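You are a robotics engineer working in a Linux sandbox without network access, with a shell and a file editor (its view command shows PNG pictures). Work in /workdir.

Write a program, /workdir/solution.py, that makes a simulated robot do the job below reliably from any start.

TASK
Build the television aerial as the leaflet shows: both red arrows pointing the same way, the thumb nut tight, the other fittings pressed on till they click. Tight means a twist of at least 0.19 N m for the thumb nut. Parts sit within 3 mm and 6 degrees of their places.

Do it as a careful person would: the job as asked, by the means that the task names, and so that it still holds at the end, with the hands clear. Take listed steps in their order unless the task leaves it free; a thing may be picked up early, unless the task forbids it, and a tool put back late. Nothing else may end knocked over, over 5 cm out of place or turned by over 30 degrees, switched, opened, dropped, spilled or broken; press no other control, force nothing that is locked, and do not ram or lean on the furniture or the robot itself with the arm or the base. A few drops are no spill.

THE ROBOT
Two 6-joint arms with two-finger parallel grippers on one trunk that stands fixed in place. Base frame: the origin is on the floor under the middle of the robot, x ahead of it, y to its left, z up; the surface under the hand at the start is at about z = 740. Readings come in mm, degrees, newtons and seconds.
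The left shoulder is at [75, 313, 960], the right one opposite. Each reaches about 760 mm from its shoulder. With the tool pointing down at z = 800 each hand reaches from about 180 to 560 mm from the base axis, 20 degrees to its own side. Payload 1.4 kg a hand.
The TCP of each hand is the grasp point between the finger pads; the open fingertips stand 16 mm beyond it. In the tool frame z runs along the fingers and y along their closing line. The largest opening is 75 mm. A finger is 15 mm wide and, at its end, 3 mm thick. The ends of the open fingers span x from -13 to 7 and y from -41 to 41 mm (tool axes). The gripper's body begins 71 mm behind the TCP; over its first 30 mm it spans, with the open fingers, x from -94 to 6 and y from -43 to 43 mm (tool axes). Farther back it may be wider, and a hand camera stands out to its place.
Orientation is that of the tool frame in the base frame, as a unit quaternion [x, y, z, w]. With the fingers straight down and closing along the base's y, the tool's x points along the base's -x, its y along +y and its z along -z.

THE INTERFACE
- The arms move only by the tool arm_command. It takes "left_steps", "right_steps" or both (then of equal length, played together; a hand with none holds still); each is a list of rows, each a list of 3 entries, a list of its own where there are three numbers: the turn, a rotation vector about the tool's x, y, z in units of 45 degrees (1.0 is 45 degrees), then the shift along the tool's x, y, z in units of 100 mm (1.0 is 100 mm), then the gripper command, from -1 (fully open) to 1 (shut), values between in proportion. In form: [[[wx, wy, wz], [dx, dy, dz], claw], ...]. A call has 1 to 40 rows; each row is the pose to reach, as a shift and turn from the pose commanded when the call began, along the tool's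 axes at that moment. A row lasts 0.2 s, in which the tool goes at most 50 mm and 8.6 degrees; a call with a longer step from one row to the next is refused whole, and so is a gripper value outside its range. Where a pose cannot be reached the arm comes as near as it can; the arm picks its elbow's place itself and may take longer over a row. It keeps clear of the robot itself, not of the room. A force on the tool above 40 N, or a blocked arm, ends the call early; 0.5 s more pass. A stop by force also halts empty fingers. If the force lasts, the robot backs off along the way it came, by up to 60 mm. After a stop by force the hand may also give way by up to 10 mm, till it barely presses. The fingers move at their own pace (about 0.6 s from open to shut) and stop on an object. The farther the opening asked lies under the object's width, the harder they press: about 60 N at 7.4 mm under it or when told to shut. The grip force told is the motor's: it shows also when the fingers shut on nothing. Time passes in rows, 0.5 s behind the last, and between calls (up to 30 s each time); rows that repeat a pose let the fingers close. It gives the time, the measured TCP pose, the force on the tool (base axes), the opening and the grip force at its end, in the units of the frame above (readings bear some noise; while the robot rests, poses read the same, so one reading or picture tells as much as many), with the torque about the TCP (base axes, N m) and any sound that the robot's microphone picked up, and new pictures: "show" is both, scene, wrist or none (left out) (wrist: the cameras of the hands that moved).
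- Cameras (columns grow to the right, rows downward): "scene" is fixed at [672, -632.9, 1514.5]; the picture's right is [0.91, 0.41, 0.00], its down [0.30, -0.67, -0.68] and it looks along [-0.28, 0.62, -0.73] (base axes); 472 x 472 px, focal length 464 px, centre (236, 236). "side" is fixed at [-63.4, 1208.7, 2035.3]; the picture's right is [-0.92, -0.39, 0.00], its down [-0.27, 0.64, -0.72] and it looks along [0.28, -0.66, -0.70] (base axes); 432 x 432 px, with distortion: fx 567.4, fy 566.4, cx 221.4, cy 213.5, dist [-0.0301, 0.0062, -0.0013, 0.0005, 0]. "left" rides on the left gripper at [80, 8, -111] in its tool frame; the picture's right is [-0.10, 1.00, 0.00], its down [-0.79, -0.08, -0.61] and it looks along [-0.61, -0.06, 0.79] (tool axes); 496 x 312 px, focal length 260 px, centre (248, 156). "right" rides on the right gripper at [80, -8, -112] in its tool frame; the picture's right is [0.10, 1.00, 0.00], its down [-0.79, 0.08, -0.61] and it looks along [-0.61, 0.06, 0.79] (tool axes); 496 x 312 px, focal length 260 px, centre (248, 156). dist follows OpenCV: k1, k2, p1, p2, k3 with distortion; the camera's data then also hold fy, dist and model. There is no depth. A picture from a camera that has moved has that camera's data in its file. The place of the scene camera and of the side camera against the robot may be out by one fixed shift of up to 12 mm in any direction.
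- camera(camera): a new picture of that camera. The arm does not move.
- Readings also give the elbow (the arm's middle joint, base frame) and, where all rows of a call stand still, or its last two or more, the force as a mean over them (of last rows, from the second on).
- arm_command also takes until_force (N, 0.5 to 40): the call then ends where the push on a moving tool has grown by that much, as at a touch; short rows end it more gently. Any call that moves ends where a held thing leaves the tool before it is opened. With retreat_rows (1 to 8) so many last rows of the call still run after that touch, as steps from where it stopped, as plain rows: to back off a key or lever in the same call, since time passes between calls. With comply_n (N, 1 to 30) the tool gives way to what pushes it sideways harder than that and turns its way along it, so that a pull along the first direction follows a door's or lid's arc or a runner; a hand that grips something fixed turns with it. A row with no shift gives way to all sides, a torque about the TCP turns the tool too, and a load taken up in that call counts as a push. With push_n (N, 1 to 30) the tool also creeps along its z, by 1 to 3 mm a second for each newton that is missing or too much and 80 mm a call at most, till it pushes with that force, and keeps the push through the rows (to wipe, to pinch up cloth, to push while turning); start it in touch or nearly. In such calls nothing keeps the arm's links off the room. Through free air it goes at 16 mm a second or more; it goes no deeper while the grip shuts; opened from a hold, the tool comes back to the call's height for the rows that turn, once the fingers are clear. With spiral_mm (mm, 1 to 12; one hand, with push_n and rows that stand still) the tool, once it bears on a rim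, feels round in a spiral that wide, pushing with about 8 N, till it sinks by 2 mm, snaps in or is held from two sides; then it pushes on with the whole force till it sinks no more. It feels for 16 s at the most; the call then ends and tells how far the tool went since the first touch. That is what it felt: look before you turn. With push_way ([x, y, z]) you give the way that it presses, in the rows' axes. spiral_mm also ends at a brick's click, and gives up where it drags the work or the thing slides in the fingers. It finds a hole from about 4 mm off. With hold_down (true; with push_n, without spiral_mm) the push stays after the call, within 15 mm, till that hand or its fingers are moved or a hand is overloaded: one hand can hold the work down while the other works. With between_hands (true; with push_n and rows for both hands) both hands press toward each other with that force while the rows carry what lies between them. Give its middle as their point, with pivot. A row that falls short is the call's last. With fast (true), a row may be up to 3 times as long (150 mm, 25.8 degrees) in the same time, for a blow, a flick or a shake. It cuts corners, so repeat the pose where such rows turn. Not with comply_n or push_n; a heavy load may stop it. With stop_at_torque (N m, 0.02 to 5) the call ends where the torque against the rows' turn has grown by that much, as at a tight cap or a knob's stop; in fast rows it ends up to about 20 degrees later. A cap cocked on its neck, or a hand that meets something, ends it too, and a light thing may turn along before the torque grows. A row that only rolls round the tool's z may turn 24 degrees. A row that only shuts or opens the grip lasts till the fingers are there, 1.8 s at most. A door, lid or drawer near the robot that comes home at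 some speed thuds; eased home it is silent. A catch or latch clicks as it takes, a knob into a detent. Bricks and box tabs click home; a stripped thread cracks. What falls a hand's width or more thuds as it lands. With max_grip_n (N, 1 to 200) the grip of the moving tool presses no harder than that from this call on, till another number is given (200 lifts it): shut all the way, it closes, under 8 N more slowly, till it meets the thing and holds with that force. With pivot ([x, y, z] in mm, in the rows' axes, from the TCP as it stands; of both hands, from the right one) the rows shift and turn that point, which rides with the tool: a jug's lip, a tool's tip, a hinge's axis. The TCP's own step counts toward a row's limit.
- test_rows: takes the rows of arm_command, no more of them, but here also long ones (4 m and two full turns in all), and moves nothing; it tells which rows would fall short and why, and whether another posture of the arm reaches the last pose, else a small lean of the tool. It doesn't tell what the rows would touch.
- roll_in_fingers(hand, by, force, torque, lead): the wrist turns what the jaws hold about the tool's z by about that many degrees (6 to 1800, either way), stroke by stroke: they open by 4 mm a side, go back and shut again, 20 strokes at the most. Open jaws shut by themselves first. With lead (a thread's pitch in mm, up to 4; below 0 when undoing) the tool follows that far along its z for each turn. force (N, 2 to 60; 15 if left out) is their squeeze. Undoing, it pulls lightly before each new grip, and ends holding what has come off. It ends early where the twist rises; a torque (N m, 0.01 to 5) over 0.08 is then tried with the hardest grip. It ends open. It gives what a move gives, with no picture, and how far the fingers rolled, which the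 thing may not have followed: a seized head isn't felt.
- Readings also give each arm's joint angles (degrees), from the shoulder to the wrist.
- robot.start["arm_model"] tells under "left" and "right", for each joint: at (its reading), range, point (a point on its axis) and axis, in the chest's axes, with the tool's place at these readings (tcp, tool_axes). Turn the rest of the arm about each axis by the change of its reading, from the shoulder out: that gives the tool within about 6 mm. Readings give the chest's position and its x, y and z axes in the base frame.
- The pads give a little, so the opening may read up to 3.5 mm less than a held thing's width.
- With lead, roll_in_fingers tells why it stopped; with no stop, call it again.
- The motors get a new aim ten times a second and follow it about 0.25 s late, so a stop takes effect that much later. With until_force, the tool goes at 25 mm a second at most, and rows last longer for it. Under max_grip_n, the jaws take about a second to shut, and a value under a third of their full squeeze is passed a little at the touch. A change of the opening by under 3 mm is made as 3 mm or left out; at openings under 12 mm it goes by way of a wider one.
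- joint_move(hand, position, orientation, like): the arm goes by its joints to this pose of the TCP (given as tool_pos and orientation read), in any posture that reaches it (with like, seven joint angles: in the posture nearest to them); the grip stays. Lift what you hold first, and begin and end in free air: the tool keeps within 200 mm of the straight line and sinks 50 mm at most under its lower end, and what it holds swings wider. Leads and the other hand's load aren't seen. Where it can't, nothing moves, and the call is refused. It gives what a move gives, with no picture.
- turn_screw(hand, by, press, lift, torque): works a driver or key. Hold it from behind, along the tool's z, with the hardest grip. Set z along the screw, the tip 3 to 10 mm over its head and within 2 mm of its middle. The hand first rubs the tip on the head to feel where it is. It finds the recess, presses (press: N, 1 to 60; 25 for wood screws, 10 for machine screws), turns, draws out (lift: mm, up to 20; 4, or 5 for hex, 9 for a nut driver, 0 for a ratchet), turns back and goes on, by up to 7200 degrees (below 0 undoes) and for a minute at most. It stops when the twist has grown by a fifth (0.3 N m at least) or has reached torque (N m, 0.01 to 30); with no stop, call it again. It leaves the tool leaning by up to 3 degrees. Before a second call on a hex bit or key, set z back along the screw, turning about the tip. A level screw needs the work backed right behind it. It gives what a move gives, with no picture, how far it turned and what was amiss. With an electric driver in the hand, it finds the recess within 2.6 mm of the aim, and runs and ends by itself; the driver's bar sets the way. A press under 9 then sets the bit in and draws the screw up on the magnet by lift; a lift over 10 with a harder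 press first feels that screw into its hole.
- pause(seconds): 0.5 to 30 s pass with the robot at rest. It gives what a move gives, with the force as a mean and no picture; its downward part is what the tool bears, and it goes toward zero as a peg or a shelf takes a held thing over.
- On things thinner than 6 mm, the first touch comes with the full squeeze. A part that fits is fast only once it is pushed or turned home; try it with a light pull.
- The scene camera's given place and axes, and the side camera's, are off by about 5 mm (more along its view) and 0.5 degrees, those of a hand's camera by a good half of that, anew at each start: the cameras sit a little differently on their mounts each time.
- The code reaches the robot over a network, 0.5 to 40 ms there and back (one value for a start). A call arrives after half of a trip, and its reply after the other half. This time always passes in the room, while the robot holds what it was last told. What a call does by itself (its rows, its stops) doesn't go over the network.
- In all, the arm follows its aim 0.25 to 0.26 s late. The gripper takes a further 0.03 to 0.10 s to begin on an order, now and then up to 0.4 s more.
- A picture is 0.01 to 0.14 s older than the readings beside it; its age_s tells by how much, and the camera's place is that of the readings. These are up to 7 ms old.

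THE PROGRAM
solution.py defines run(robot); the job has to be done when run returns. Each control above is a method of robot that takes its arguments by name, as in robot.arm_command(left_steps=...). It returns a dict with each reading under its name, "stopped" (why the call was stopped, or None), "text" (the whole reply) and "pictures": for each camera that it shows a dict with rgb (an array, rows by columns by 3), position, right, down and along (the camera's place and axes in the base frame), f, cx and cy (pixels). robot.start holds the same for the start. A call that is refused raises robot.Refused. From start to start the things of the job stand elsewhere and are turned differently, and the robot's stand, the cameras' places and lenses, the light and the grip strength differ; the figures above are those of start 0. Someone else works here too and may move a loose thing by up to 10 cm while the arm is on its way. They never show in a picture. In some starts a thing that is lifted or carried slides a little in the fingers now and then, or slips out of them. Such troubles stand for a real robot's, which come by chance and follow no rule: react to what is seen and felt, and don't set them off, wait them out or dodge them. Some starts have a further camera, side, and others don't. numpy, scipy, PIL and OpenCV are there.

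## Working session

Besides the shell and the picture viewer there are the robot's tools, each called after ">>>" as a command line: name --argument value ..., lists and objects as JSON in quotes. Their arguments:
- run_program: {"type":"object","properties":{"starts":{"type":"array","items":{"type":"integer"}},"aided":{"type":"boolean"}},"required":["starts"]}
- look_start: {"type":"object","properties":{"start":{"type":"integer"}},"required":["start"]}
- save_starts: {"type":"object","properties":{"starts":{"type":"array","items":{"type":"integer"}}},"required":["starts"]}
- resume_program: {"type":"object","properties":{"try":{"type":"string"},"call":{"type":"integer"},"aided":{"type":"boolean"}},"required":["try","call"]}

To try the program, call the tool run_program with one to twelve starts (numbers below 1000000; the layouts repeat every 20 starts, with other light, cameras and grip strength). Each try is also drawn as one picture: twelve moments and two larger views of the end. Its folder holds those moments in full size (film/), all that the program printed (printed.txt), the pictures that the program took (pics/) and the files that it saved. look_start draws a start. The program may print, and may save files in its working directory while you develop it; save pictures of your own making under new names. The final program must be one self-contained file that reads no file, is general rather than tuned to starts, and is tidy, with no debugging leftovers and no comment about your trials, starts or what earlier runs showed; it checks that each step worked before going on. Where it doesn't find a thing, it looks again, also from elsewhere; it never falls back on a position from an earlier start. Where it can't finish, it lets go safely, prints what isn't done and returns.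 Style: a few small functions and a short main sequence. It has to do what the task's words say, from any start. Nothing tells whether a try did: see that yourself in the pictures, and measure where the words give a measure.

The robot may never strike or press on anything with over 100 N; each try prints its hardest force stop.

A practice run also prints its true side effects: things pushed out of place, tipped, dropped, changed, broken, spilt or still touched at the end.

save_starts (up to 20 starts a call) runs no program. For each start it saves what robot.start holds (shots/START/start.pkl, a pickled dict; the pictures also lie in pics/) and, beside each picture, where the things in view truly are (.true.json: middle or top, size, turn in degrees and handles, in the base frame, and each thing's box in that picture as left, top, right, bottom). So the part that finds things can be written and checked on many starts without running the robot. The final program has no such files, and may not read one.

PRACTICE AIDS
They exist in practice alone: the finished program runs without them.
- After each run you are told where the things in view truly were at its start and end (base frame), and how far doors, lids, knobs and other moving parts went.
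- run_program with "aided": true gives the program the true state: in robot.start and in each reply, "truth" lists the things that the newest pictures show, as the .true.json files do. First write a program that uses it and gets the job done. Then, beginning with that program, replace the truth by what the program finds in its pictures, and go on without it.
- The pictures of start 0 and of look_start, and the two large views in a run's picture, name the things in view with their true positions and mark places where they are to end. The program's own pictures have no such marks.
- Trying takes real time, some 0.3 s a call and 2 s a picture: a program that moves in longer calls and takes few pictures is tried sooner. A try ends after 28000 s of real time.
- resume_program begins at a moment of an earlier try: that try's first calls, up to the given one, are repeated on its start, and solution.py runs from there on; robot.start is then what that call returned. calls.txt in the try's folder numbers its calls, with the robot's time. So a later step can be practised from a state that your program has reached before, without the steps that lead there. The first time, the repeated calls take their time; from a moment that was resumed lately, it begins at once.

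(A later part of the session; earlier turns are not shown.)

```bash
cd /workdir; ls; wc -l src/*; diff -r src exp/bak/src_054 && echo same; cat src/60_world.py
```

```text
exp
lg
mk
par
pics
rp
runs
seg
shots
solution.py
src
start0
tools
v
   156 src/10_geometry.py
   123 src/20_shapes.py
   223 src/30_parts.py
   185 src/40_view.py
   187 src/50_arm.py
   242 src/60_world.py
   155 src/70_moves.py
   199 src/75_find.py
   131 src/77_search.py
   196 src/80_plan.py
   279 src/82_hands.py
   162 src/84_foot.py
   103 src/86_nut.py
   100 src/89_job.py
    14 src/90_main.py
  2455 total
same


# ---------------------------------------------------------------- where things are

PLAY = .13
BEAM = Shape().box(400, 866, 783, 859, x=-35, see=0)
TRUNK = as_boxes(np.array([cuboid((-100, -448, 775), (162, 448, 859)), cuboid((-100, -85, 850), (110, 85, 1500))]))
BENCH = Shape().box(1000, 2400, TABLE - 50, TABLE, x=600, see=0)


class World:
    """A Kalman filter over the arms' joint errors, the cameras' mounts and the poses of the parts."""

    def __init__(self, robot):
        self.robot, self.parts, self.area, self.fence = robot, make_kit(), None, np.zeros((0, 8, 3))
        self.arms = [Arm(robot, hand, 33 * k) for k, hand in enumerate(SIDE)]
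        for k, part in enumerate(self.parts.values()):
            part.state = 66 + 6 * k
        self.P = np.zeros((66 + 6 * len(self.parts),) * 2)
        for arm in self.arms:
            k = slice(arm.state, arm.state + 33)
            self.P[k, k] = np.diag(np.r_[[PLAY] * 6, 1, 1, 1, 3, 3, 3.5, .4 * SAG + .02, [.25] * 6, [15] * 3,
                                         3, 3, 4, np.radians([.3] * 3)] ** 2)
            usual = inverse(arm.hand, pointing((350, 250 * SIDE[arm.hand], 820)))
            self.correct(self.swing(arm, usual, arm.frames(usual)[6])[:3], np.eye(3) / 5 ** 2, np.zeros(3))

    def time(self):
        return max(arm.reply['t'] for arm in self.arms)

    def reset(self, k, covariance):
        self.P[k:k + 6] = self.P[:, k:k + 6] = 0
        self.P[k:k + 6, k:k + 6] = covariance

    def loosen(self, part, covariance):
        self.P[part.state:part.state + 6, part.state:part.state + 6] += covariance

    def jostle(self, slid, turned):
        """After a touch the foot may have slid and turned, and the boom may have swung in its play."""
        self.loosen(self.parts['foot'], spread(slid, slid, 0, 0, 0, turned))
        if self.parts['boom'].fitted:
            self.loosen(self.parts['boom'], spread(.2, .2, .05, .2, .2, .6 if self.parts['nut'].fitted else 1.5))

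    def put(self, part, pose, covariance, holder=None):
        part.pose, part.holder = pose, holder
        self.reset(part.state, covariance)

    def known(self):
        return [part for part in self.parts.values()
                if all(link.pose is not None for link in part.lineage() if isinstance(link, Part))]

    def where(self, thing):
        if isinstance(thing, Arm):
            return thing.tool
        return self.where(thing.holder) @ thing.pose if thing.holder else thing.pose

    def middle(self, part):
        return apply(self.where(part), part.middle)

    def forget(self, part):
        """Strikes a part off the map. The hands still keep out of the room that it may have been moved or fallen to."""
        if part.pose is not None:
            corners = self.boxes(self.group(part)).reshape(-1, 3)
            low, high = corners.min(0) - (90, 90, 0), corners.max(0) + (90, 90, 0)
            if part.holder:
                low[2], high[2], part.last = TABLE, BOARD + 50, self.middle(part)
            part.shadow = cuboid(low, high)
        part.pose = part.holder = None

    def group(self, root):
        """The parts that move with a part or an arm."""
        return [part for part in self.known() if root in part.lineage()]

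    def ground(self, points):
        """The height of what a thing would lie on: the table, a board or the foot."""
        z = np.full(np.shape(points)[:-1], TABLE)
        for part in self.known():
            if part.seat is None and not part.holder:
                inside = (np.abs(apply(inv(part.pose), points))[..., :2] < part.body.max(0)[:2]).all(-1)
                z = np.where(inside, TABLE + part.body[:, 2].max(), z)
        return z

    def boxes(self, parts, back=np.eye(4)):
        return np.concatenate([np.zeros((0, 8, 3))] + [apply(back @ self.where(part), part.shape.boxes) for part in parts])

    def swing(self, arm, read, pose):
        """How a pose that rides on a hand changes with the state."""
        J, back = np.zeros((6, len(self.P))), inv(pose)
        joints = np.transpose([adjoint(back @ F)[:, 3 + a] for F, a in zip(arm.frames(read + arm.error(read)), JOINT_AXES)])
        J[:, arm.state:arm.state + 24] = np.radians(np.tile(joints, 4)) * arm.causes(read).ravel()
        J[:3, arm.state + 24:arm.state + 27] = back[:3, :3]
        return J

    def sensitivity(self, view, part):
        """How a part's pose, as a camera saw it, changes with the state."""
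        pose, k = self.where(part), view.arm.state
        J = -self.swing(view.arm, view.read, pose)
        J[:, k + 27:k + 33] = -adjoint(inv(pose) @ view.camera)
        for link in part.lineage():
            if isinstance(link, Arm):
                J += self.swing(link, link.read, pose)
            else:
                J[:, link.state:link.state + 6] = adjoint(inv(pose) @ self.where(link))
        return J

    def correct(self, J, H, g):
        """Takes in a measurement given by its information H and its pull g."""
        K = self.P @ J.T @ np.linalg.inv(np.eye(len(H)) + H @ J @ self.P @ J.T)
        self.P -= K @ H @ J @ self.P
        self.P = (self.P + self.P.T) / 2
        d = K @ g
        for arm in self.arms:
            errors, origin, mount = np.split(d[arm.state:arm.state + 33], [24, 27])
            arm.errors, arm.origin = arm.errors + errors.reshape(4, 6), arm.origin + origin
            arm.mount = arm.mount @ step(mount)
        for part in self.known():
            part.pose = part.pose @ step(d[part.state:part.state + 6])

    def age(self, arm):
        """An arm's play changes as it travels."""
        keep, k = np.exp(-arm.travel / 40), slice(arm.state, arm.state + 6)
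        arm.errors[0], arm.travel = arm.errors[0] * keep, 0.0
        self.P[k] *= keep
        self.P[:, k] *= keep
        self.P[k, k] += np.eye(6) * PLAY ** 2 * (1 - keep ** 2)

    def obstacles(self, arm, without=(), now=False):
        """What an arm has to keep clear of, with the other arm at rest or where it is now."""
        bodies = [BENCH.boxes, BEAM.boxes, self.fence]
        bodies += [[part.shadow] for part in self.parts.values() if part.sought and part.pose is None and part.shadow is not None]
        for other in self.arms:
            if other is not arm:
                hand = np.array([cuboid(B.min(0), B.max(0)) for B in self.hand(other)])
                bodies.append(self.bodies(other, other.q if now else rest(other.hand), hand))
        loose = [part for part in self.known() if part not in without and part.holder not in self.arms]
        return as_boxes(np.concatenate(bodies + [self.boxes(loose)]))

    def bodies(self, arm, q, hand=None):
        frames = arm.frames(q)
        hand = self.hand(arm) if hand is None else hand
        return np.r_[apply(frames[6], hand), [apply(frames[3], WRIST), apply(frames[2], FOREARM)]]

    def room(self, arm, q, hand, boxes):
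        """The least gap between an arm in a posture and the things round it, the robot itself included."""
        F = chain(arm.hand, q - arm.error(q))
        own = as_boxes(np.array([apply(F[0], POST), apply(F[1], UPPER_ARM)]))
        own = [np.concatenate(pair) for pair in zip(own, TRUNK)]
        return min(separation(self.bodies(arm, q, hand), boxes), 2 * separation(apply(F[6], hand[:10]), own) + 3)

    def hand(self, arm):
        return np.r_[hand_bodies(arm.width), self.boxes(self.group(arm), inv(arm.tool))]

    # ------------------------------------------------------------ seeing

    def picture(self, arm):
        pictures = arm.reply.pop('pictures', None) or {}
        if arm.hand not in pictures:
            pictures = self.robot.camera(camera=arm.hand)['pictures']
        view = View(pictures[arm.hand])
        view.arm, view.read, view.hand = arm, arm.read, hand_shape(arm.width)
        for each in self.arms:
            self.age(each)
        arm.view = view
        return self.refresh(view)

    def recall(self, view):
        """Goes back to an earlier picture, when the arm's play was another."""
        if view is not view.arm.view:
            view.arm.view, view.arm.travel = view, np.inf
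            self.age(view.arm)
        return self.refresh(view)

    def snapshot(self):
        return (self.P.copy(), [(arm.errors.copy(), arm.origin, arm.mount, arm.view) for arm in self.arms],
                [(part.pose, part.holder) for part in self.parts.values()])

    def go_back(self, snapshot):
        self.P = snapshot[0].copy()
        for arm, (errors, *others) in zip(self.arms, snapshot[1]):
            arm.errors, arm.origin, arm.mount, arm.view = errors.copy(), *others
        for part, (pose, holder) in zip(self.parts.values(), snapshot[2]):
            part.pose, part.holder = pose, holder

    def refresh(self, view):
        """Works out anew where the camera is and what stands in its way."""
        arm = view.arm
        view.camera = arm.tool_at(view.read) @ arm.mount
        view.screens, back = [], inv(view.camera)
        view.screen(view.hand, inv(arm.mount), 1.2)
        view.screen(BEAM, back, 4)
        for part in self.known():
            view.screen(part.shape, back @ self.where(part), .5 if part.seat is not None else -1.5)
        return view

    def measure(self, view, shape, C0, J, slack=1.0):
        """Fits a shape that is expected at C0. Gives the fit's quality, its size and its correction."""
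        S = J @ self.P @ J.T * slack ** 2 + spread(.15, .15, .15, .1, .1, .1)
        points, normals, _ = view.outline(shape, C0)
        if len(points) < 12:
            return 0, 0, None
        G = view.jacobian(C0, points, normals)
        doubt, start = np.sqrt(((G @ S) * G).sum(1).mean()), C0
        if doubt > 2:
            axis, rolls = unit(apply(C0, points).mean(0)), np.arange(-8, 9, 2) if doubt > 6 else [0]
            start = max((view.slide(shape, turn(axis, roll) @ C0, 3 * doubt) for roll in rolls), key=lambda s: s[0])[1]
        prior = np.linalg.inv(S * 2)
        C, H, quality, n = view.fit(shape, C0, prior, (7, 4, 3, 2) if doubt > 2 else (4, 2.5, 2), start)
        sight = points.mean(0) - inv(C)[:3, 3]
        width = view.pixels(apply(C, points)).std(0).mean()
        blur = spread(.15, .15, .2 + .3 * norm(sight) / width, .15, .15, .15,
                      about=shift(points.mean(0)) @ aligning(Z, unit(sight)))
        floor = np.linalg.inv(np.eye(6) + H @ blur)
        return quality, n, (J, floor @ H, floor @ (H + prior) @ gap(C0, C))

    def track(self, view, part, least=.5, slack=1.0):
        """Corrects the state by what a picture shows of a part. Gives the share of its outline
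        that was found, and the number of points looked for."""
        self.recall(view)
        quality, n, correction = self.measure(view, part.shape, inv(view.camera) @ self.where(part),
                                              self.sensitivity(view, part), slack)
        if n < 12:
            return 0, 0
        if quality > least:
            self.correct(*correction)
            self.refresh(view)
        return quality, n

    def right_way_round(self, view, part):
        """Log odds from a picture that a part lies as it is thought to, and not with its ends swapped."""
        C = inv(self.refresh(view).camera) @ self.where(part)
        return sum(view.marked(part.shape, C, *cue) - view.marked(part.shape, part.flipped(C), *cue) for cue in part.cues)

    def find_mount(self, view):
        """The fingers in the picture tell how the camera sits on the hand."""
        arm, J = view.arm, np.zeros((6, len(self.P)))
        J[:, arm.state + 27:arm.state + 33] = -adjoint(arm.mount)
        prior = np.linalg.inv(J @ self.P @ J.T * 2 + spread(.2, .2, .2, .1, .1, .1))
        view.screens = []
        C, H, quality, _ = view.fit(view.hand, inv(arm.mount), prior, (12, 8, 5, 3, 2))
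        if quality > .4:
            floor = np.linalg.inv(np.eye(6) + H @ spread(.3, .3, .3, .15, .15, .15))
            self.correct(J, floor @ H, floor @ (H + prior) @ gap(inv(arm.mount), C))
        self.refresh(view)
```

```bash
cd /workdir; cat src/80_plan.py src/82_hands.py
```

```text
# ---------------------------------------------------------------- planning a move

BACK_OFF = 45
LEG = 60
TIPS, REST_OF_HAND = [0, 3], [1, 2, 4, 5, 6, 7, 8, 9]


def strain(arm, G, pressing=False):
    """A price for tool poses that are slanted or near the joints' limits, or in which the wrist is too soft to press."""
    Q = arm.solve(G)
    spare, slant = arm.leeway(Q), np.degrees(np.arccos(np.clip(-G[..., 2, 2], -1, 1)))
    price = np.maximum(0, 22 - spare) * 1.5 + np.maximum(0, 60 - Q[..., 2]) / 2 + slant ** 2 / 150
    if pressing:
        azimuth, pitch = np.radians([Q[..., 0], Q[..., 1:4].sum(-1)])
        outward = np.stack([np.cos(azimuth), np.sin(azimuth)], -1)
        lever = norm(G[..., :2, :3] @ TCP[:3, 3] + 74 * outward * np.sin(pitch)[..., None])
        price += np.minimum(np.maximum(0, lever - 70) ** 2 / 60, 3 * LEG)
    return np.where(spare < 6, np.inf, price)


def fitting(world, arm, G, width, boxes, rise):
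    """The price of the hand's want of room in a pose, and the opening that suits there."""
    Q = arm.solve(np.array([G, G @ shift(0, 0, -BACK_OFF), shift(0, 0, rise) @ G]))
    if arm.leeway(Q).min() < 4:
        return np.inf, None
    blind = hidden(BEAM.solids, apply(G @ shift(0, 0, -16), arm.mount[:3, 3]), apply(G, [PAD]), 8)[0]
    options = [(np.inf, None)]
    for spare in (16, 11, 7):
        hand = hand_bodies(width, spare)
        tips = separation(apply(G, hand[TIPS]), boxes)
        sides = min(separation(apply(G @ shift(0, 0, -4), hand[TIPS]), boxes), tips + 4)
        room = min(world.room(arm, q, hand[REST_OF_HAND], boxes) for q in Q)
        if tips > -1.5 and sides > .5 and room > 2.5:
            price = 5 * max(0, 4 - sides) + 2 * max(0, 14 - room) + 6 * max(0, 8 - room) + 1.5 * (16 - spare)
            options.append((price + 25 * blind, width + spare))
        if options[-1][0] < 7 + 25 * blind or room < -4 or tips < -5:
            break
    return min(options, key=lambda option: option[0])


class Floor:
    """A map of how far each place of the table is from the things on it and from its bounds."""

    def __init__(self, world, boxes, margin=(0, 0)):
        self.low = world.area[0] - 40
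        self.points = grid(self.low, world.area[1] + 120)
        inside = (self.points[..., :2] > world.area[0]) & (self.points[..., :2] < world.area[1] + margin)
        free = inside.all(-1).astype('u1')
        for box in boxes:
            cv2.fillConvexPoly(free, cv2.convexHull(np.rint((box[:, 1::-1] - self.low[::-1]) / CELL).astype('i4')), 0)
        self.map = cv2.distanceTransform(free, cv2.DIST_L2, 5) * CELL - CELL / 2

    def room(self, points):
        k = np.clip(np.rint((points[..., :2] - self.low) / CELL).astype(int), 0, np.subtract(self.map.shape, 1))
        return self.map[k[..., 0], k[..., 1]]


def free_spots(world, part):
    """Places, well apart, where the table or a board is flat and free."""
    boxes = world.boxes([other for other in world.known() if other is not part])
    low = boxes[:, :, 2].max(1) < BOARD + 6
    floor = Floor(world, boxes[~low])
    floor.points[..., 2] = world.ground(floor.points)
    size = min(norm((part.body - part.middle)[0, :2]), 25) + 12
    rough = cv2.morphologyEx(floor.points[..., 2], cv2.MORPH_GRADIENT, np.ones((2 * int(size / CELL) + 1,) * 2)) > 1
    rough |= Floor(world, boxes[low & (boxes[:, :, 2].min(1) > TABLE + 4)]).map < size
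    reach = np.min([np.abs(norm(floor.points[..., :2] - shoulder(hand)[:2]) - 330) for hand in SIDE], 0)
    score = np.minimum(floor.map, 70) - reach / 6 - norm(floor.points - world.middle(part)) / 20
    score[rough | (floor.map < size)] = -np.inf
    for _ in range(16):
        spot = floor.points[np.unravel_index(score.argmax(), score.shape)]
        if score.max() > -np.inf:
            yield spot
        score[norm(floor.points - spot) < 55] = -np.inf


def waystations(world, part, anyhow=False):
    """Poses in which a part may be set down to be taken anew. An upright part stays upright, unless any pose will do."""
    rests = part.rests[:1] if world.where(part)[2, 2] > .9 and not anyhow or part.name == 'boom' else part.rests
    return [shift(spot) @ turn(Z, yaw) @ rest for spot in free_spots(world, part) for rest in rests
            for yaw in range(0, 360 // len(part.turns) if abs(rest[2, 2]) > .9 else 360, 30)]


class Leg:
    """One move of a part: the arm, its grip, the openings at both ends and the pose that the part is left in."""

    def __init__(self, arm, grip, width, openings, source, target, settled):
        self.arm, self.grip, self.width, self.openings = arm, grip, width, openings
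        self.source, self.target, self.settled = source, target, settled


class Planner:
    """Finds the cheapest moves that take a part from the first of some poses to the second by way of the
    others, or aside to any of these. Prices are kept for taking and leaving, by pose, arm, turn of the part and grip.
    They hold the arm's strain at first; the room for the hand is added where it matters."""

    def __init__(self, world, part, poses, aside=False, makeshifts=()):
        self.world, self.part, self.openings, self.free = world, part, {}, {0, 1}
        self.goals = np.arange(len(poses)) > 1 if aside else np.arange(len(poses)) == 1
        self.boxes = [world.obstacles(arm, [part]) for arm in world.arms]
        own, held = as_boxes(part.shape.boxes), part.holder in world.arms
        self.ways = [(inv(part.pose), part.leg.width, 0)] if held else []
        self.ways += [way for way in [*part.ways, *makeshifts]
                      if separation(apply(way[0], hand_bodies(way[1], 7)[REST_OF_HAND]), own) > 1]
        self.grips = np.array([way[0] for way in self.ways])
        tips, axis = np.array([0, part.tip, -part.tip] if part.tip else [0]), X if part.arrow else Y
        self.options = np.array([M @ shift(part.middle) @ turn(axis, tip) @ shift(-part.middle)
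                                 for tip in tips for M in part.turns])
        self.poses = np.array(poses)[:, None] @ self.options
        lowest = (self.poses[:, :, 2, :3] @ part.body.T).min(-1) + self.poses[:, :, 2, 3]
        self.poses[2:, len(part.turns):, 2, 3] += (lowest[:, :1] - lowest)[2:, len(part.turns):]
        prices = np.array([self.strains(k) for k in range(len(poses))])
        tipped = np.repeat(tips != 0, len(part.turns))[:, None]
        self.prices = np.array([np.where(tipped, np.inf, prices), prices + 15 * tipped])
        self.prices[1, 0] = self.prices[0, 1] = np.inf
        self.prices[1, [part.tip > 30 and pose[2, 2] < .9 for pose in poses], :, len(part.turns):] = np.inf
        self.prices[1, 1, :, len(part.turns):] = self.prices[1, 1, ..., [way[1] < 6 for way in self.ways]] = np.inf
        self.prices[1, 1, ..., [.1 < abs(way[0][2, 1]) < .5 for way in self.ways]] += 2 * LEG
        if held:
            taking = (0, 0, world.arms.index(part.holder), 0, 0)
            self.prices[0, 0] = np.inf
            self.prices[taking], self.openings[taking] = 0, None

    def strains(self, pose):
        """Prices by arm, turn and grip at one pose; the hand's poses in moves that have failed cost more."""
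        G = self.poses[pose, :, None] @ self.grips
        clear = (G[..., 2, :3] @ hand_bodies(30)[[2, 6, 9], :].reshape(-1, 3).T).min(-1) + G[..., 2, 3] > TABLE + 3
        prices = np.full((len(self.world.arms),) + clear.shape, np.inf)
        for k, arm in enumerate(self.world.arms):
            prices[k, clear] = strain(arm, G[clear], pose == 1 and self.part.catch)
            for F in [end @ leg.grip for leg in self.part.failures if leg.arm is arm for end in (leg.source, leg.target)]:
                prices[k] += 30 * np.exp(-(((G - F) * (2, 2, 2, .02)) ** 2).sum((-1, -2)))
        if pose == 1 and self.part.name == 'nut':
            prices += np.where(self.grips[:, 2, 2] < -.75, 500 / ((prices < np.inf).sum(1, keepdims=True) + 1e-3), np.inf)
        return prices

    def cheapest(self):
        """The cheapest moves by the prices as they stand, as indices of their takings and leavings."""
        take, leave = self.prices.min(3)
        take = take + [way[2] + LEG for way in self.ways]
        onward = [np.where(self.goals, 0, np.inf)]
        for _ in range(4):
            held = (leave + onward[-1][:, None, None]).min(0)
            onward.append(np.minimum(onward[0], (take + held).min((1, 2))))
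        pose, steps = 0, []
        while not self.goals[pose] and onward[-1][pose] < np.inf:
            onward.pop()
            ends = leave + onward[-1][:, None, None]
            arm, way = np.unravel_index((take[pose] + ends.min(0)).argmin(), take[pose].shape)
            for side, pose in enumerate((pose, ends[:, arm, way].argmin())):
                steps.append((side, pose, arm, self.prices[side, pose, arm, :, way].argmin(), way))
        return steps

    def check(self, step):
        _, pose, arm, option, way = step
        if pose not in self.free:
            self.free.add(pose)
            if any(separation(apply(self.poses[pose, 0], self.part.shape.boxes) + up * Z, self.boxes[arm]) < need
                   for up, need in ((1.5, 1), (25, 6), (55, 10))):
                self.prices[:, pose] = np.inf
                return
        price, self.openings[step] = fitting(self.world, self.world.arms[arm], self.poses[pose, option] @ self.grips[way],
                                             self.ways[way][1], self.boxes[arm], 20 + self.part.depth * (pose < 2))
        self.prices[step] += price

    def solve(self):
        """The first of the cheapest moves and the price of them all."""
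        for _ in range(2500):
            steps = self.cheapest()
            if not steps:
                break
            open_steps = [step for step in steps if step not in self.openings]
            if open_steps:
                self.check(min(open_steps, key=lambda step: step[1]))
                continue
            (_, _, arm, turned, way), (_, pose, _, option, _) = steps[:2]
            back = inv(self.options[turned])
            return (Leg(self.world.arms[arm], self.options[turned] @ self.grips[way], self.ways[way][1],
                        [self.openings[step] for step in steps[:2]], self.poses[0, 0], self.poses[pose, option] @ back,
                        None if pose == 1 else self.poses[pose, option % len(self.part.turns)] @ back),
                    sum(self.prices[step] + (self.ways[step[4]][2] + LEG) / 2 for step in steps))
        return None, np.inf


def plan(world, part):
    """The next move of a part on the way to its seat, if there is one, and the price of the whole way."""
    ends = [world.where(part), world.where(part.base) @ part.seat]
    leg, price = Planner(world, part, ends).solve()
    if price > 2 * LEG + 20 and part.holder is not part.base:
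        poses, bars = ends + waystations(world, part), by_the_bars(part, ends[0])
        leg, price = min((leg, price), Planner(world, part, poses).solve(), key=lambda plan: plan[1])
        if leg is None and bars:
            return Planner(world, part, poses, makeshifts=bars).solve()
    return leg, price


# ---------------------------------------------------------------- taking and placing

def shows(world, view, part):
    """Takes in what a picture shows of a part; None if it is out of sight. Few edges show on a dark part."""
    quality, n = world.track(view, part, .45 * part.plain)
    return bool(quality > .45 * part.plain or world.track(view, part, .55 * part.plain, 3)[0] > .55 * part.plain) if n else None


def see(world, arm, *parts):
    """Takes in the hand's newest picture, which has to show some parts where they are thought to be."""
    view = picture(world, arm)
    seen = [shows(world, view, part) for part in parts]
    for part, shown in zip(parts, seen):
        if shown is False and not (part.holder and seen[-1]):
            raise Astray(part)
    return view


def grasp(world, arm, part, grip, width, opening):
    """Comes down on a part under the camera's eye and shuts the fingers on it."""
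    planned = world.where(part)
    arm.set_opening(opening)
    travel(world, arm, planned @ grip @ shift(0, 0, -BACK_OFF), show=True)
    view = see(world, arm, *part.lineage()[::-1])
    if apart(planned, world.where(part))[0] > 15 or not part.holder and world.right_way_round(view, part) < -1.2:
        raise Astray(part)
    arm.line(world.where(part) @ grip @ shift(0, 0, -16), show=True)
    see(world, arm, *part.lineage()[::-1])
    arm.line(world.where(part) @ grip @ shift(0, 0, -10), 4)
    if arm.line(world.where(part) @ grip, 3, free=False):
        arm.open(0)
    if not -4.5 < arm.width - width < 2.5:
        arm.open(opening)
        arm.line(arm.tool @ shift(0, 0, -BACK_OFF), free=False)
        raise Trouble('the fingers have missed the %s' % part.name)


def take_hold(world, arm, part, grip):
    """Books a part as held, centred between the fingers and square to them."""
    pose = inv(arm.tool) @ world.where(part)
    seen, across = apply(pose @ grip, PAD), grip[:3, 1] * [1, 1, arm.width < 6 or abs(grip[2, 1]) > .5]
    pose = shift(seen * [1, 0, 1]) @ aligning(pose[:3, :3] @ unit(across), Y) @ shift(-seen) @ pose
    world.put(part, pose, spread(1, .3, 1, 1, 2.5, 1, about=inv(pose) @ shift(PAD)), arm)
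    arm.load, arm.held = part, arm.width


def see_load(world, arm, *others, wary=True):
    """Takes in a picture of the held part, which may have slid or swung in the fingers, and of other parts.
    A swing is believed only if it shows against another background too."""
    part = arm.load
    view, pad = see(world, arm, *others), inv(part.pose) @ shift(PAD)
    down = pad @ aligning(Z, unit(-arm.tool[2, :3] * [1, 0, 1]))
    world.loosen(part, spread(.15, .05, .15, .1, .3, .1, about=pad))
    before, pose, results = world.snapshot(), part.pose, []
    for favour, slid, swung in ((.24, 0, 0), (.16, 3, 0), (.13, 9, 0), (0, 3, 12), (0, 3, -12), (0, 3, 28), (0, 3, -28)):
        if swung and max(result[0] for result in results) > .86:
            break
        if slid:
            swing = 10 if swung or part.body[:, 0].max() > 50 else 3
            world.loosen(part, spread(1, 0, 5 if swung else 3, 1, swing, 1, about=down))
        part.pose = part.pose @ shift(slid * down[:3, 2]) @ pad @ turn(Y, swung) @ inv(pad)
        quality, angle = world.track(view, part, .4 * part.plain)[0] / part.plain, apart(pose, part.pose)[1]
        results.append((favour + quality - .003 * angle, angle, world.snapshot()))
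        world.go_back(before)
    _, angle, after = max(results, key=lambda result: result[0])
    if wary and angle > 9:
        arm.line(shift(10 * Z) @ arm.tool, 5, show=True)
        return see_load(world, arm, *others, wary=False)
    world.go_back(after)


def pick_up(world, part, leg, lift=True):
    arm = leg.arm
    grasp(world, arm, part, leg.grip, leg.width, leg.openings[0])
    take_hold(world, arm, part, leg.grip)
    if lift:
        arm.line(shift(0, 0, 10) @ arm.tool, 4, free=False)
        arm.line(shift(0, 0, 12 + part.depth) @ arm.tool, 10, show=True)
        see_load(world, arm)


def let_go(world, arm, opening, pose, covariance, holder=None):
    """Opens the fingers and draws the hand back."""
    part, arm.load = arm.load, None
    world.put(part, pose, covariance, holder)
    part.last = world.middle(part)
    arm.open(opening)
    arm.line(arm.tool @ shift(0, 0, -BACK_OFF), 8, free=False, show=True)


def check_room(world, part, pose):
    """Makes sure that the hand, as it now holds a part, can bring it to a pose."""
    arm = part.holder
    q, hand = arm.solve(pose @ inv(part.pose)), hand_bodies(arm.width)[REST_OF_HAND]
    if arm.leeway(q) < 0 or world.room(arm, q, hand, world.obstacles(arm)) < -1.5:
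        raise Trouble('the %s has shifted too far in the fingers' % part.name)


def set_down(world, part, leg):
    """Leaves the held part on the table or a board."""
    arm = leg.arm
    travel(world, arm, shift(0, 0, 25) @ leg.target @ inv(part.pose), show=True)
    see_load(world, arm)
    arm.line(shift(0, 0, 6) @ leg.target @ inv(part.pose), 6)
    arm.line(shift(0, 0, -1.5) @ leg.target @ inv(part.pose), 2, free=False)
    arm.bear(-1.5 * Z, PAD)
    let_go(world, arm, leg.openings[1], leg.settled, spread(2, 2, 1, 1, 1, 3))


def height(world, part):
    """How far a part stands over its seat."""
    return (inv(world.where(part.base) @ part.seat) @ world.where(part))[2, 3]


def carry_to(world, part, goal, pace, **options):
    """Moves a held part straight to a pose that is given in the frame of its base."""
    return part.holder.line(world.where(part.base) @ goal @ inv(part.pose), pace, **options)


def miss(world, part, goal):
    return gap(world.where(part.base) @ goal, world.where(part))


def settle(world, part, goal):
    """Brings a held part to a pose in free air, by the arm's readings."""
    for _ in range(4):
        part.holder.target = part.holder.q
        carry_to(world, part, goal, 2)
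        if norm(miss(world, part, goal)[:2]) < .6:
            break
    if norm(miss(world, part, goal)[:3]) > 7:
        raise Trouble('something is in the way of the %s' % part.name)


def hover(world, part, goal):
    """Brings a held part to a pose in free air, guided by pictures of it and its base."""
    for _ in range(3):
        carry_to(world, part, goal @ shift(2 * Z), 6, show=True)
        see_load(world, part.holder, *part.base.lineage()[::-1])
        if norm(miss(world, part, goal @ shift(2 * Z)) * [1, 1, 1, 70, 70, 70]) < 4:
            break
    settle(world, part, goal)


def arrive(world, part, seat):
    """Carries the held part to over its seat. The boom would hide the mast, so it comes from the side."""
    arm, over = part.holder, part.depth + 3 + 14 * (part.name == 'boom')
    aside = -22 * SIDE[arm.hand] * np.sign((seat @ inv(part.pose))[1, 1]) * (part.name == 'boom')
    check_room(world, part, world.where(part.base) @ seat)
    stations = arm.solve(np.array([world.where(part.base) @ seat @ shift(0, k * aside, over + up) @ inv(part.pose)
                                   for up in (19, 6) for k in (1, -1.35)]))
    travel(world, arm, stations[np.minimum(arm.leeway(stations), 5).argmax()], show=True)
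    see_load(world, arm, *part.base.lineage()[::-1])
    if aside:
        hover(world, part, seat @ shift(0, 0, over))
    hover(world, part, seat @ shift(0, 0, part.depth + 3))
    check_room(world, part, world.where(part.base) @ seat)


def wipes(world, part, seat):
    """Ways of wiping the held part over the rim of its seat, as poses: it is tilted so that an edge dips in,
    drawn along till that edge catches, and righted."""
    arm, level = part.holder, np.eye(4)
    for k in range(8):
        way, aside = apply(turn(Z, 45 + 90 * k + 45 * (k // 4)), [X, 1.5 * (k // 4) * Y])
        tilt = turn(np.cross(Z, way), -6 if part.name in ('mast', 'lid') else 6)
        poses = np.array([seat @ shift(aside + along * way + (part.depth + up) * Z) @ M for along, up, M in (
            (1.8, 4.5, tilt), (1.8, -4, tilt), (-6, -4, tilt), (-4, -5, level), (0, -6.5, level))])
        if arm.leeway(arm.solve(world.where(part.base) @ poses @ inv(part.pose))).min() > 0:
            yield poses


def wipe(world, part, seat, poses, look):
    """Lifts the held part off the rim that it has landed on, and wipes it over the rim at that height."""
    arm, excess = part.holder, height(world, part) - part.depth
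    if excess > 8:
        raise Trouble('something lies on the seat of the %s' % part.name)
    world.jostle(.2, .2)
    arm.line(shift((6 + max(0, -excess)) * Z) @ arm.tool, 3, free=False)
    if look:
        hover(world, part, seat @ shift(0, 0, part.depth + 4 + max(0, excess)))
    poses = shift(max(excess, -4) * Z) @ poses
    settle(world, part, poses[0])
    arm.glide(*zip((7, 12, 6, 5), world.where(part.base) @ poses[1:] @ inv(part.pose)), free=False)


def enter(world, part, seat):
    """Lowers the held part onto its seat and presses it home. Where it doesn't click, it is given up only
    once it can't fall: a deep seat tells by the height that it has taken the part, and the lid lies safely anyhow."""
    arm, rim = part.holder, part.depth
    patience = 0 if part.depth > 10 else 2 * len(part.failures) if part.name == 'lid' else 4
    arm.clicked = False
    carry_to(world, part, seat @ shift(0, 0, part.depth - 8), 1.2, free=False)
    for k, poses in enumerate([None, *wipes(world, part, seat)]):
        if k:
            rim = height(world, part)
            wipe(world, part, seat, poses, k % 2 == 0)
        if norm(miss(world, part, seat)[:2]) > 6 or height(world, part) > max(part.depth - .6, rim - 1.5, 4.4):
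            continue
        if height(world, part) < part.depth - 2:
            carry_to(world, part, seat @ shift(-2.5 * Z), 2, free=False)
        patience -= 1
        if (press(arm, part.pose[:3, 3], (8, 11, 13, 15, 17, 19, 22) if part.catch else (3, 5))
                or patience < 0 and -5 < height(world, part) < max(4.4, 2 + part.depth / 4)):
            return
    raise Trouble("the %s doesn't go in" % part.name)


def press(arm, point, forces):
    """Presses down harder and harder, at a point of the tool, till something clicks or gives way.
    A click at the first touch doesn't show that the catch holds, so a firm push follows it."""
    level, firm = arm.tool[2, 3], 17 * arm.clicked
    for force in forces:
        if arm.clicked and force > firm or arm.tool[2, 3] < level - 9 or not arm.bear(-force * Z, point):
            break
    arm.relax()
    return arm.clicked


def tamp(world, part):
    """Presses on a seated part with the tips of the shut fingers, which can't cant it. Tells whether it clicks."""
    ways = [(pointing(part.top * Z, yaw, pitch), np.array([1 + 5.75 * np.sign(pitch), 0, 15.8]))
            for yaw in range(0, 360, 15) for pitch in range(-20, 50, 10)]
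    options = [(strain(arm, world.where(part) @ pose @ shift(-tip), True), arm, pose @ shift(-tip), tip)
               for arm in world.arms for pose, tip in ways]
    for price, arm, pose, tip in sorted(options, key=lambda option: option[0]):
        if price < np.inf and fitting(world, arm, world.where(part) @ pose, 0, world.obstacles(arm, [part]), 25)[1]:
            arm.open(0)
            travel(world, arm, world.where(part) @ shift(25 * Z) @ pose, show=True)
            see(world, arm, *part.lineage()[::-1])
            arm.line(world.where(part) @ shift(4 * Z) @ pose, 4)
            arm.clicked = False
            arm.line(world.where(part) @ shift(-2.5 * Z) @ pose, 1.5, free=False)
            press(arm, tip, (8, 11, 14, 17, 20, 24, 28))
            arm.line(shift(30 * Z) @ arm.tool, 6, free=False)
            world.jostle(.5, .3)
            world.put(part, part.pose @ shift(-height(world, part) * arm.clicked * Z), spread(.5, .5, 1, 1, 1, 1), part.base)
            return arm.clicked
    return False


def holds_fast(part):
    """Whether a held part stays where it is under a light pull."""
    arm, level = part.holder, part.holder.tool[2, 3]
    arm.bear(4.5 * Z, part.pose[:3, 3])
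    fast = arm.tool[2, 3] < level + 3
    arm.relax()
    return fast


def confirm(world, part):
    """Whether a part is seen where it is thought to be, from the hand's present place or from another."""
    arm, ways = part.leg.arm, []
    view = picture(world, arm)
    while view is not None:
        if [shows(world, view, link) for link in part.lineage()[::-1]][-1]:
            return True
        view = look_at(world, world.middle(part), 170, ways, [arm]) if len(ways) < 2 else None
    return False


def fit_on(world, part, leg, seated):
    """Puts the held part on its seat, lets go and looks whether it sits."""
    arm = leg.arm
    seat = inv(world.where(part.base)) @ leg.target
    arm.clicked = seated and part.catch and holds_fast(part)
    if not arm.clicked:
        arrive(world, part, seat)
        enter(world, part, seat)
    world.jostle(.5, .3)
    proud = part.catch and not arm.clicked
    let_go(world, arm, leg.openings[1], part.seat @ shift(2 * proud * Z), spread(.4, .4, 1.5, .7, .7, 1), part.base)
    home = arm.clicked or not part.catch
    if not confirm(world, part):
        raise Astray(part)
    if not (height(world, part) < 2.5 if home else tamp(world, part)):
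        raise Trouble("the %s isn't home" % part.name)
```

```bash
cd /workdir; cat src/84_foot.py src/89_job.py src/90_main.py
```

```text
# ---------------------------------------------------------------- bringing the foot within reach

LIFT = 10.0
TRAIL = (9, 9, 2.5)
HOPELESS = 1e4
FOOT_OUTLINE = np.array([between(shift(a), shift(b), t)[:3, 3] * size for size in (1, .7, .35)
                         for a, b in zip(rect(204, 124, 0, r=32), np.roll(rect(204, 124, 0, r=32), -1, 0))
                         for t in np.arange(0, 1, 9 / max(norm(b - a), 9))])


def standing(places):
    """Poses on the table from rows of x, y and turn."""
    x, y, yaw = np.moveaxis(places, -1, 0)
    c, s, o = np.cos(np.radians(yaw)), np.sin(np.radians(yaw)), 0 * x
    return np.moveaxis(np.array([[c, -s, o, x], [s, c, o, y], [o, o, o + 1, o + TABLE], [o, o, o, o + 1]]), (0, 1), (-2, -1))


def foot_room(floor, places):
    poses = standing(places)
    return floor.room(FOOT_OUTLINE @ np.swapaxes(poses[..., :3, :3], -1, -2) + poses[..., None, :3, 3]).min(-1)


def foot_price(world, places):
    """How ill some places of the foot suit the arms in the steps that are to come."""
    total = 0
    for part in world.parts.values():
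        if part.seat is None or part.fitted:
            continue
        ways = [way for way in part.ways if way[0][2, 2] < -.7 and way[1] == part.ways[0][1]]
        holds = part.turns[:, None] @ np.array([way[0] for way in ways])
        seats = (standing(places) @ part.place())[:, None, None] @ holds
        options = []
        for arm in world.arms:
            leave, take = strain(arm, seats, part.catch), LEG + 20
            if part.pose is not None and part.pose[2, 2] > .7:
                take = np.minimum(strain(arm, part.pose @ holds).min(0), take)
            elif (part.name in ROD_LENGTHS) == (arm.hand == 'left'):
                take = 0
            if part.name == 'nut':
                take = take + 250 / ((leave < np.inf).sum(1) + 1e-3)
            options.append((leave.min(1) + take + [way[2] for way in ways]).min(1))
        total += np.minimum(np.min(options, 0), 400)
    return total


def foot_path(floor, start, goal):
    """Places along which the foot can be slid: straight to a spot with room, round, and straight on."""
    paths = []
    for x, y, turns in itertools.product(np.arange(-20, 201, 20), np.arange(-120, 121, 20), (0, -1)):
        swing = (goal[2] - start[2]) % 360 + 360 * turns
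        via, end = goal[:2] + (x, y), start[2] + swing
        corners = np.array([start, [*via, start[2]], [*via, end], [*goal[:2], end]])
        paths.append(np.concatenate([np.linspace(a, b, 16) for a, b in zip(corners, corners[1:])]))
        if not x and not y:
            paths.append(np.linspace(start, corners[-1], 48))
    paths = np.array(paths)
    room = np.array([foot_room(floor, path) for path in paths])
    need = np.minimum(22, np.minimum(room[:, :1] + np.arange(48), room[:, -1:] + np.arange(48)[::-1]) - 3)
    steps = np.diff(paths, axis=1)
    price = (norm(steps).sum(1) + (np.abs(steps[..., 2]) * paths[:, 1:, 0]).sum(1) / 150
             + 40 * np.maximum(0, need - room).max(1))
    path = paths[price.argmin()]
    along = np.r_[0, np.cumsum(norm(np.diff(path, axis=0) * (1, 1, 2)))]
    return np.transpose([np.interp(np.linspace(0, along[-1], int(along[-1] / 8) + 2), along, column) for column in path.T])


def plan_slide(world, path):
    """The arm and the grip on the mast that take the foot farthest along a path, and how far that is."""
    foot, mast = world.parts['foot'], world.parts['mast']
    ways = [(M @ grip, width, price) for grip, width, price in mast.ways for M in mast.turns if grip[2, 2] < -.4]
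    G = (standing(path) @ mast.pose)[:, None] @ np.array([way[0] for way in ways])
    options = []
    for arm in world.arms:
        prices, jumps = strain(arm, G), np.abs(np.diff(arm.solve(G), axis=0)).max(-1) > 30
        prices[1:][jumps] = np.inf
        prices = np.maximum.accumulate(prices) + [way[2] for way in ways] - 5 * np.arange(len(path))[:, None]
        prices[-1] -= 40
        options += [(prices[:, k].min(), arm, k, prices[:, k].argmin()) for k in range(len(ways))]
    best = (np.inf, None)
    for price, arm, k, end in sorted(options, key=lambda option: option[0]):
        if price >= best[0] or not end:
            continue
        if separation(apply(ways[k][0], hand_bodies(ways[k][1], 7)[REST_OF_HAND]), as_boxes(mast.shape.boxes)) < 1:
            continue
        boxes = world.obstacles(arm, world.group(foot))
        extra, opening = fitting(world, arm, G[0, k], ways[k][1], world.obstacles(arm, [mast]), 0)
        if opening:
            for n in [*range(3, end, 3), end]:
                if fitting(world, arm, G[n, k], ways[k][1], boxes, 0)[0] > 20:
                    price, end = price + 5 * (end - n + 3) + 40, n - 3
                    break
        if opening and end > 0 and price + extra < best[0]:
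            best = (price + extra, (arm, *ways[k][:2], opening, end))
    return best[1]


def slide_foot(world, path, arm, grip, width, opening):
    """Slides the foot along a path by the mast, with most of its weight on the hand."""
    foot, mast = world.parts['foot'], world.parts['mast']
    grasp(world, arm, mast, grip, width, opening)
    hold, centre = inv(foot.pose) @ arm.tool, apply(inv(arm.tool), world.middle(mast))
    arm.bear(LIFT * Z, centre, rows=5)
    ahead = path + unit(np.gradient(path, axis=0)) * TRAIL
    poses = standing(np.r_[ahead, ahead[-1:], ahead[-1:]]) @ inv(standing(path[0])) @ foot.pose
    arm.follow(arm.solve(poses @ hold), free=False, push=LIFT * Z, point=centre)
    arm.bear(-2 * Z, centre, rows=5)
    arm.relax()
    pose = arm.tool @ inv(hold)
    pose = shift(*pose[:2, 3], foot.pose[2, 3]) @ turn(Z, yaw_of(pose) - yaw_of(foot.pose)) @ frame(foot.pose[:3, :3])
    world.put(foot, pose, spread(5, 5, .7, .3, .3, 3))
    foot.last = world.middle(foot)
    arm.open(opening)
    arm.line(arm.tool @ shift(0, 0, -BACK_OFF), 8, free=False, show=True)
    see(world, arm, foot, mast)


def rehearse(world, place, enough):
    """The price of all the moves that are to come, with the foot at a place."""
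    before, total = world.snapshot(), 0
    world.parts['foot'].pose = standing(place)
    for part in map(world.parts.get, ORDER):
        if not part.fitted and part.pose is not None and total < enough:
            total += min(plan(world, part)[1], HOPELESS)
        part.pose, part.holder = part.seat, part.base
    world.go_back(before)
    return total


def choose_place(world, floor, here):
    """The place for the foot from which the rest of the job is easiest; it may be the present one."""
    places = np.array(list(itertools.product(np.arange(290, 540, 10), np.arange(-80, 170, 15), np.arange(42, 139, 12))), float)
    places = np.r_[[here], places[foot_room(floor, places) > 14]]
    extras = np.r_[-40, 4 * np.maximum(0, 24 - foot_room(floor, places[1:]))]
    prices, best, chosen = foot_price(world, places) + extras, np.inf, here
    for count in range(16):
        k = prices.argmin()
        if prices[k] == np.inf or count >= 4 and best < HOPELESS:
            break
        total = rehearse(world, places[k], best - extras[k]) + extras[k] + foot_price(world, places[k:k + 1])[0] / 2
        if total < best:
            best, chosen = total, places[k]
        prices[1:][norm((places[1:] - places[k]) * (1, 1, 2)) < 45] = prices[k] = np.inf
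    return chosen


def bring_foot(world, foot):
    """Moves the foot near, and turns it so that each end of the boom comes to the arm that has its parts."""
    boom = world.parts['boom']
    boxes = world.boxes([part for part in world.known() if foot not in part.lineage()])
    floor = Floor(world, np.r_[boxes, apply(boom.pose, [cuboid((-40, -24, 0), (40, 24, 9))])], (45, 0))
    goal = None
    for _ in range(4):
        here = np.array([*foot.pose[:2, 3], yaw_of(foot.pose)])
        goal = choose_place(world, floor, here) if goal is None else goal
        path = foot_path(floor, here, goal)
        way = None if np.less(apart(standing(here), standing(goal)), (18, 7)).all() else plan_slide(world, path)
        if way is None:
            break
        slide_foot(world, path[:way[-1] + 1], *way[:-1])
    return True


# ---------------------------------------------------------------- the job

def move(world, part):
    """Makes one move with a part: to its seat, or to a place from where it can be taken better.
    Tells whether the part is fitted."""
    seated = part.holder is part.base
    if seated and part.name == 'nut':
        tighten(world, part)
        return True
    if part.holder is None:
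        locate(world, part)
    leg = plan(world, part)[0]
    if leg is None:
        examine_neighbours(world, part)
        raise Trouble('no way was found to move the %s' % part.name)
    part.leg = leg
    if leg.arm.load is None:
        pick_up(world, part, leg, not seated)
        if not seated and apart(inv(part.pose), leg.grip)[1] > 6:
            leg = part.leg = plan(world, part)[0] or leg
    if leg.settled is not None:
        set_down(world, part, leg)
    elif part.name == 'nut':
        start_nut(world, part, leg)
    else:
        fit_on(world, part, leg, seated)
        return True
    return False


def withdraw(world):
    """Takes the hands a little away from whatever they are near."""
    for arm in world.arms:
        arm.lag = np.zeros(6)
        arm.relax()
        near = world.room(arm, arm.q, world.hand(arm), world.obstacles(arm, now=True)) < 10
        if not arm.load and (near or arm.claw == 1):
            arm.open(max(arm.width + 8, 30))
        if near:
            arm.line(shift(30 * Z) @ arm.tool if arm.load else arm.tool @ shift(-30 * Z), 6, free=False)


def put_aside(world, part):
    """Sets a held part down wherever there is room."""
    for anyhow in (False, True):
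        leg = Planner(world, part, [world.where(part)] * 2 + waystations(world, part, anyhow), aside=True).solve()[0]
        if leg:
            part.leg = leg
            return set_down(world, part, leg)
    raise Trouble('there is no place to put the %s down' % part.name)


def recover(world, part, trouble):
    """Gets ready to go on after a mishap."""
    if part.leg:
        part.failures.append(part.leg)
    lost, held = getattr(trouble, 'part', None), any(arm.load for arm in world.arms)
    if lost is part and part.holder and not held:
        world.forget(part)
    withdraw(world)
    if lost not in (None, part) or part.base is None:
        world.jostle(0, 0)
        if lost and lost.holder:
            world.loosen(lost, spread(.7, .7, .7, 1, 1, 3))
        locate(world, world.parts['foot'])
    elif held:
        put_aside(world, part)


def persist(world, part, action):
    """Repeats an action on a part till it tells that it is done, and tries again where something goes wrong."""
    trouble, deadline = None, world.time() + 1500
    for _ in range(20):
        if world.time() > deadline:
            break
        try:
            if trouble:
                recover(world, part, trouble)
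            trouble = None
            if action(world, part):
                part.fitted = True
                return
        except Trouble as mishap:
            print('Trying again:', mishap)
            trouble = mishap
    raise Trouble('the %s could not be put in place' % part.name)


def stand_clear(world):
    """Puts down what is still held and takes both hands away."""
    for arm in world.arms:
        try:
            withdraw(world)
            if arm.load:
                put_aside(world, arm.load)
            go(world, arm, rest(arm.hand))
        except (Trouble, world.robot.Refused) as trouble:
            print('While standing clear:', trouble)


def run(robot):
    world = World(robot)
    try:
        survey(world)
        for name in ORDER:
            persist(world, world.parts[name], move)
            if name == 'mast':
                persist(world, world.parts['foot'], bring_foot)
        print('The aerial is built.')
    except (Trouble, robot.Refused) as trouble:
        print('Stopped: %s. Not done: %s.' % (trouble, ', '.join(name for name in ORDER if not world.parts[name].fitted)))
    stand_clear(world)
```

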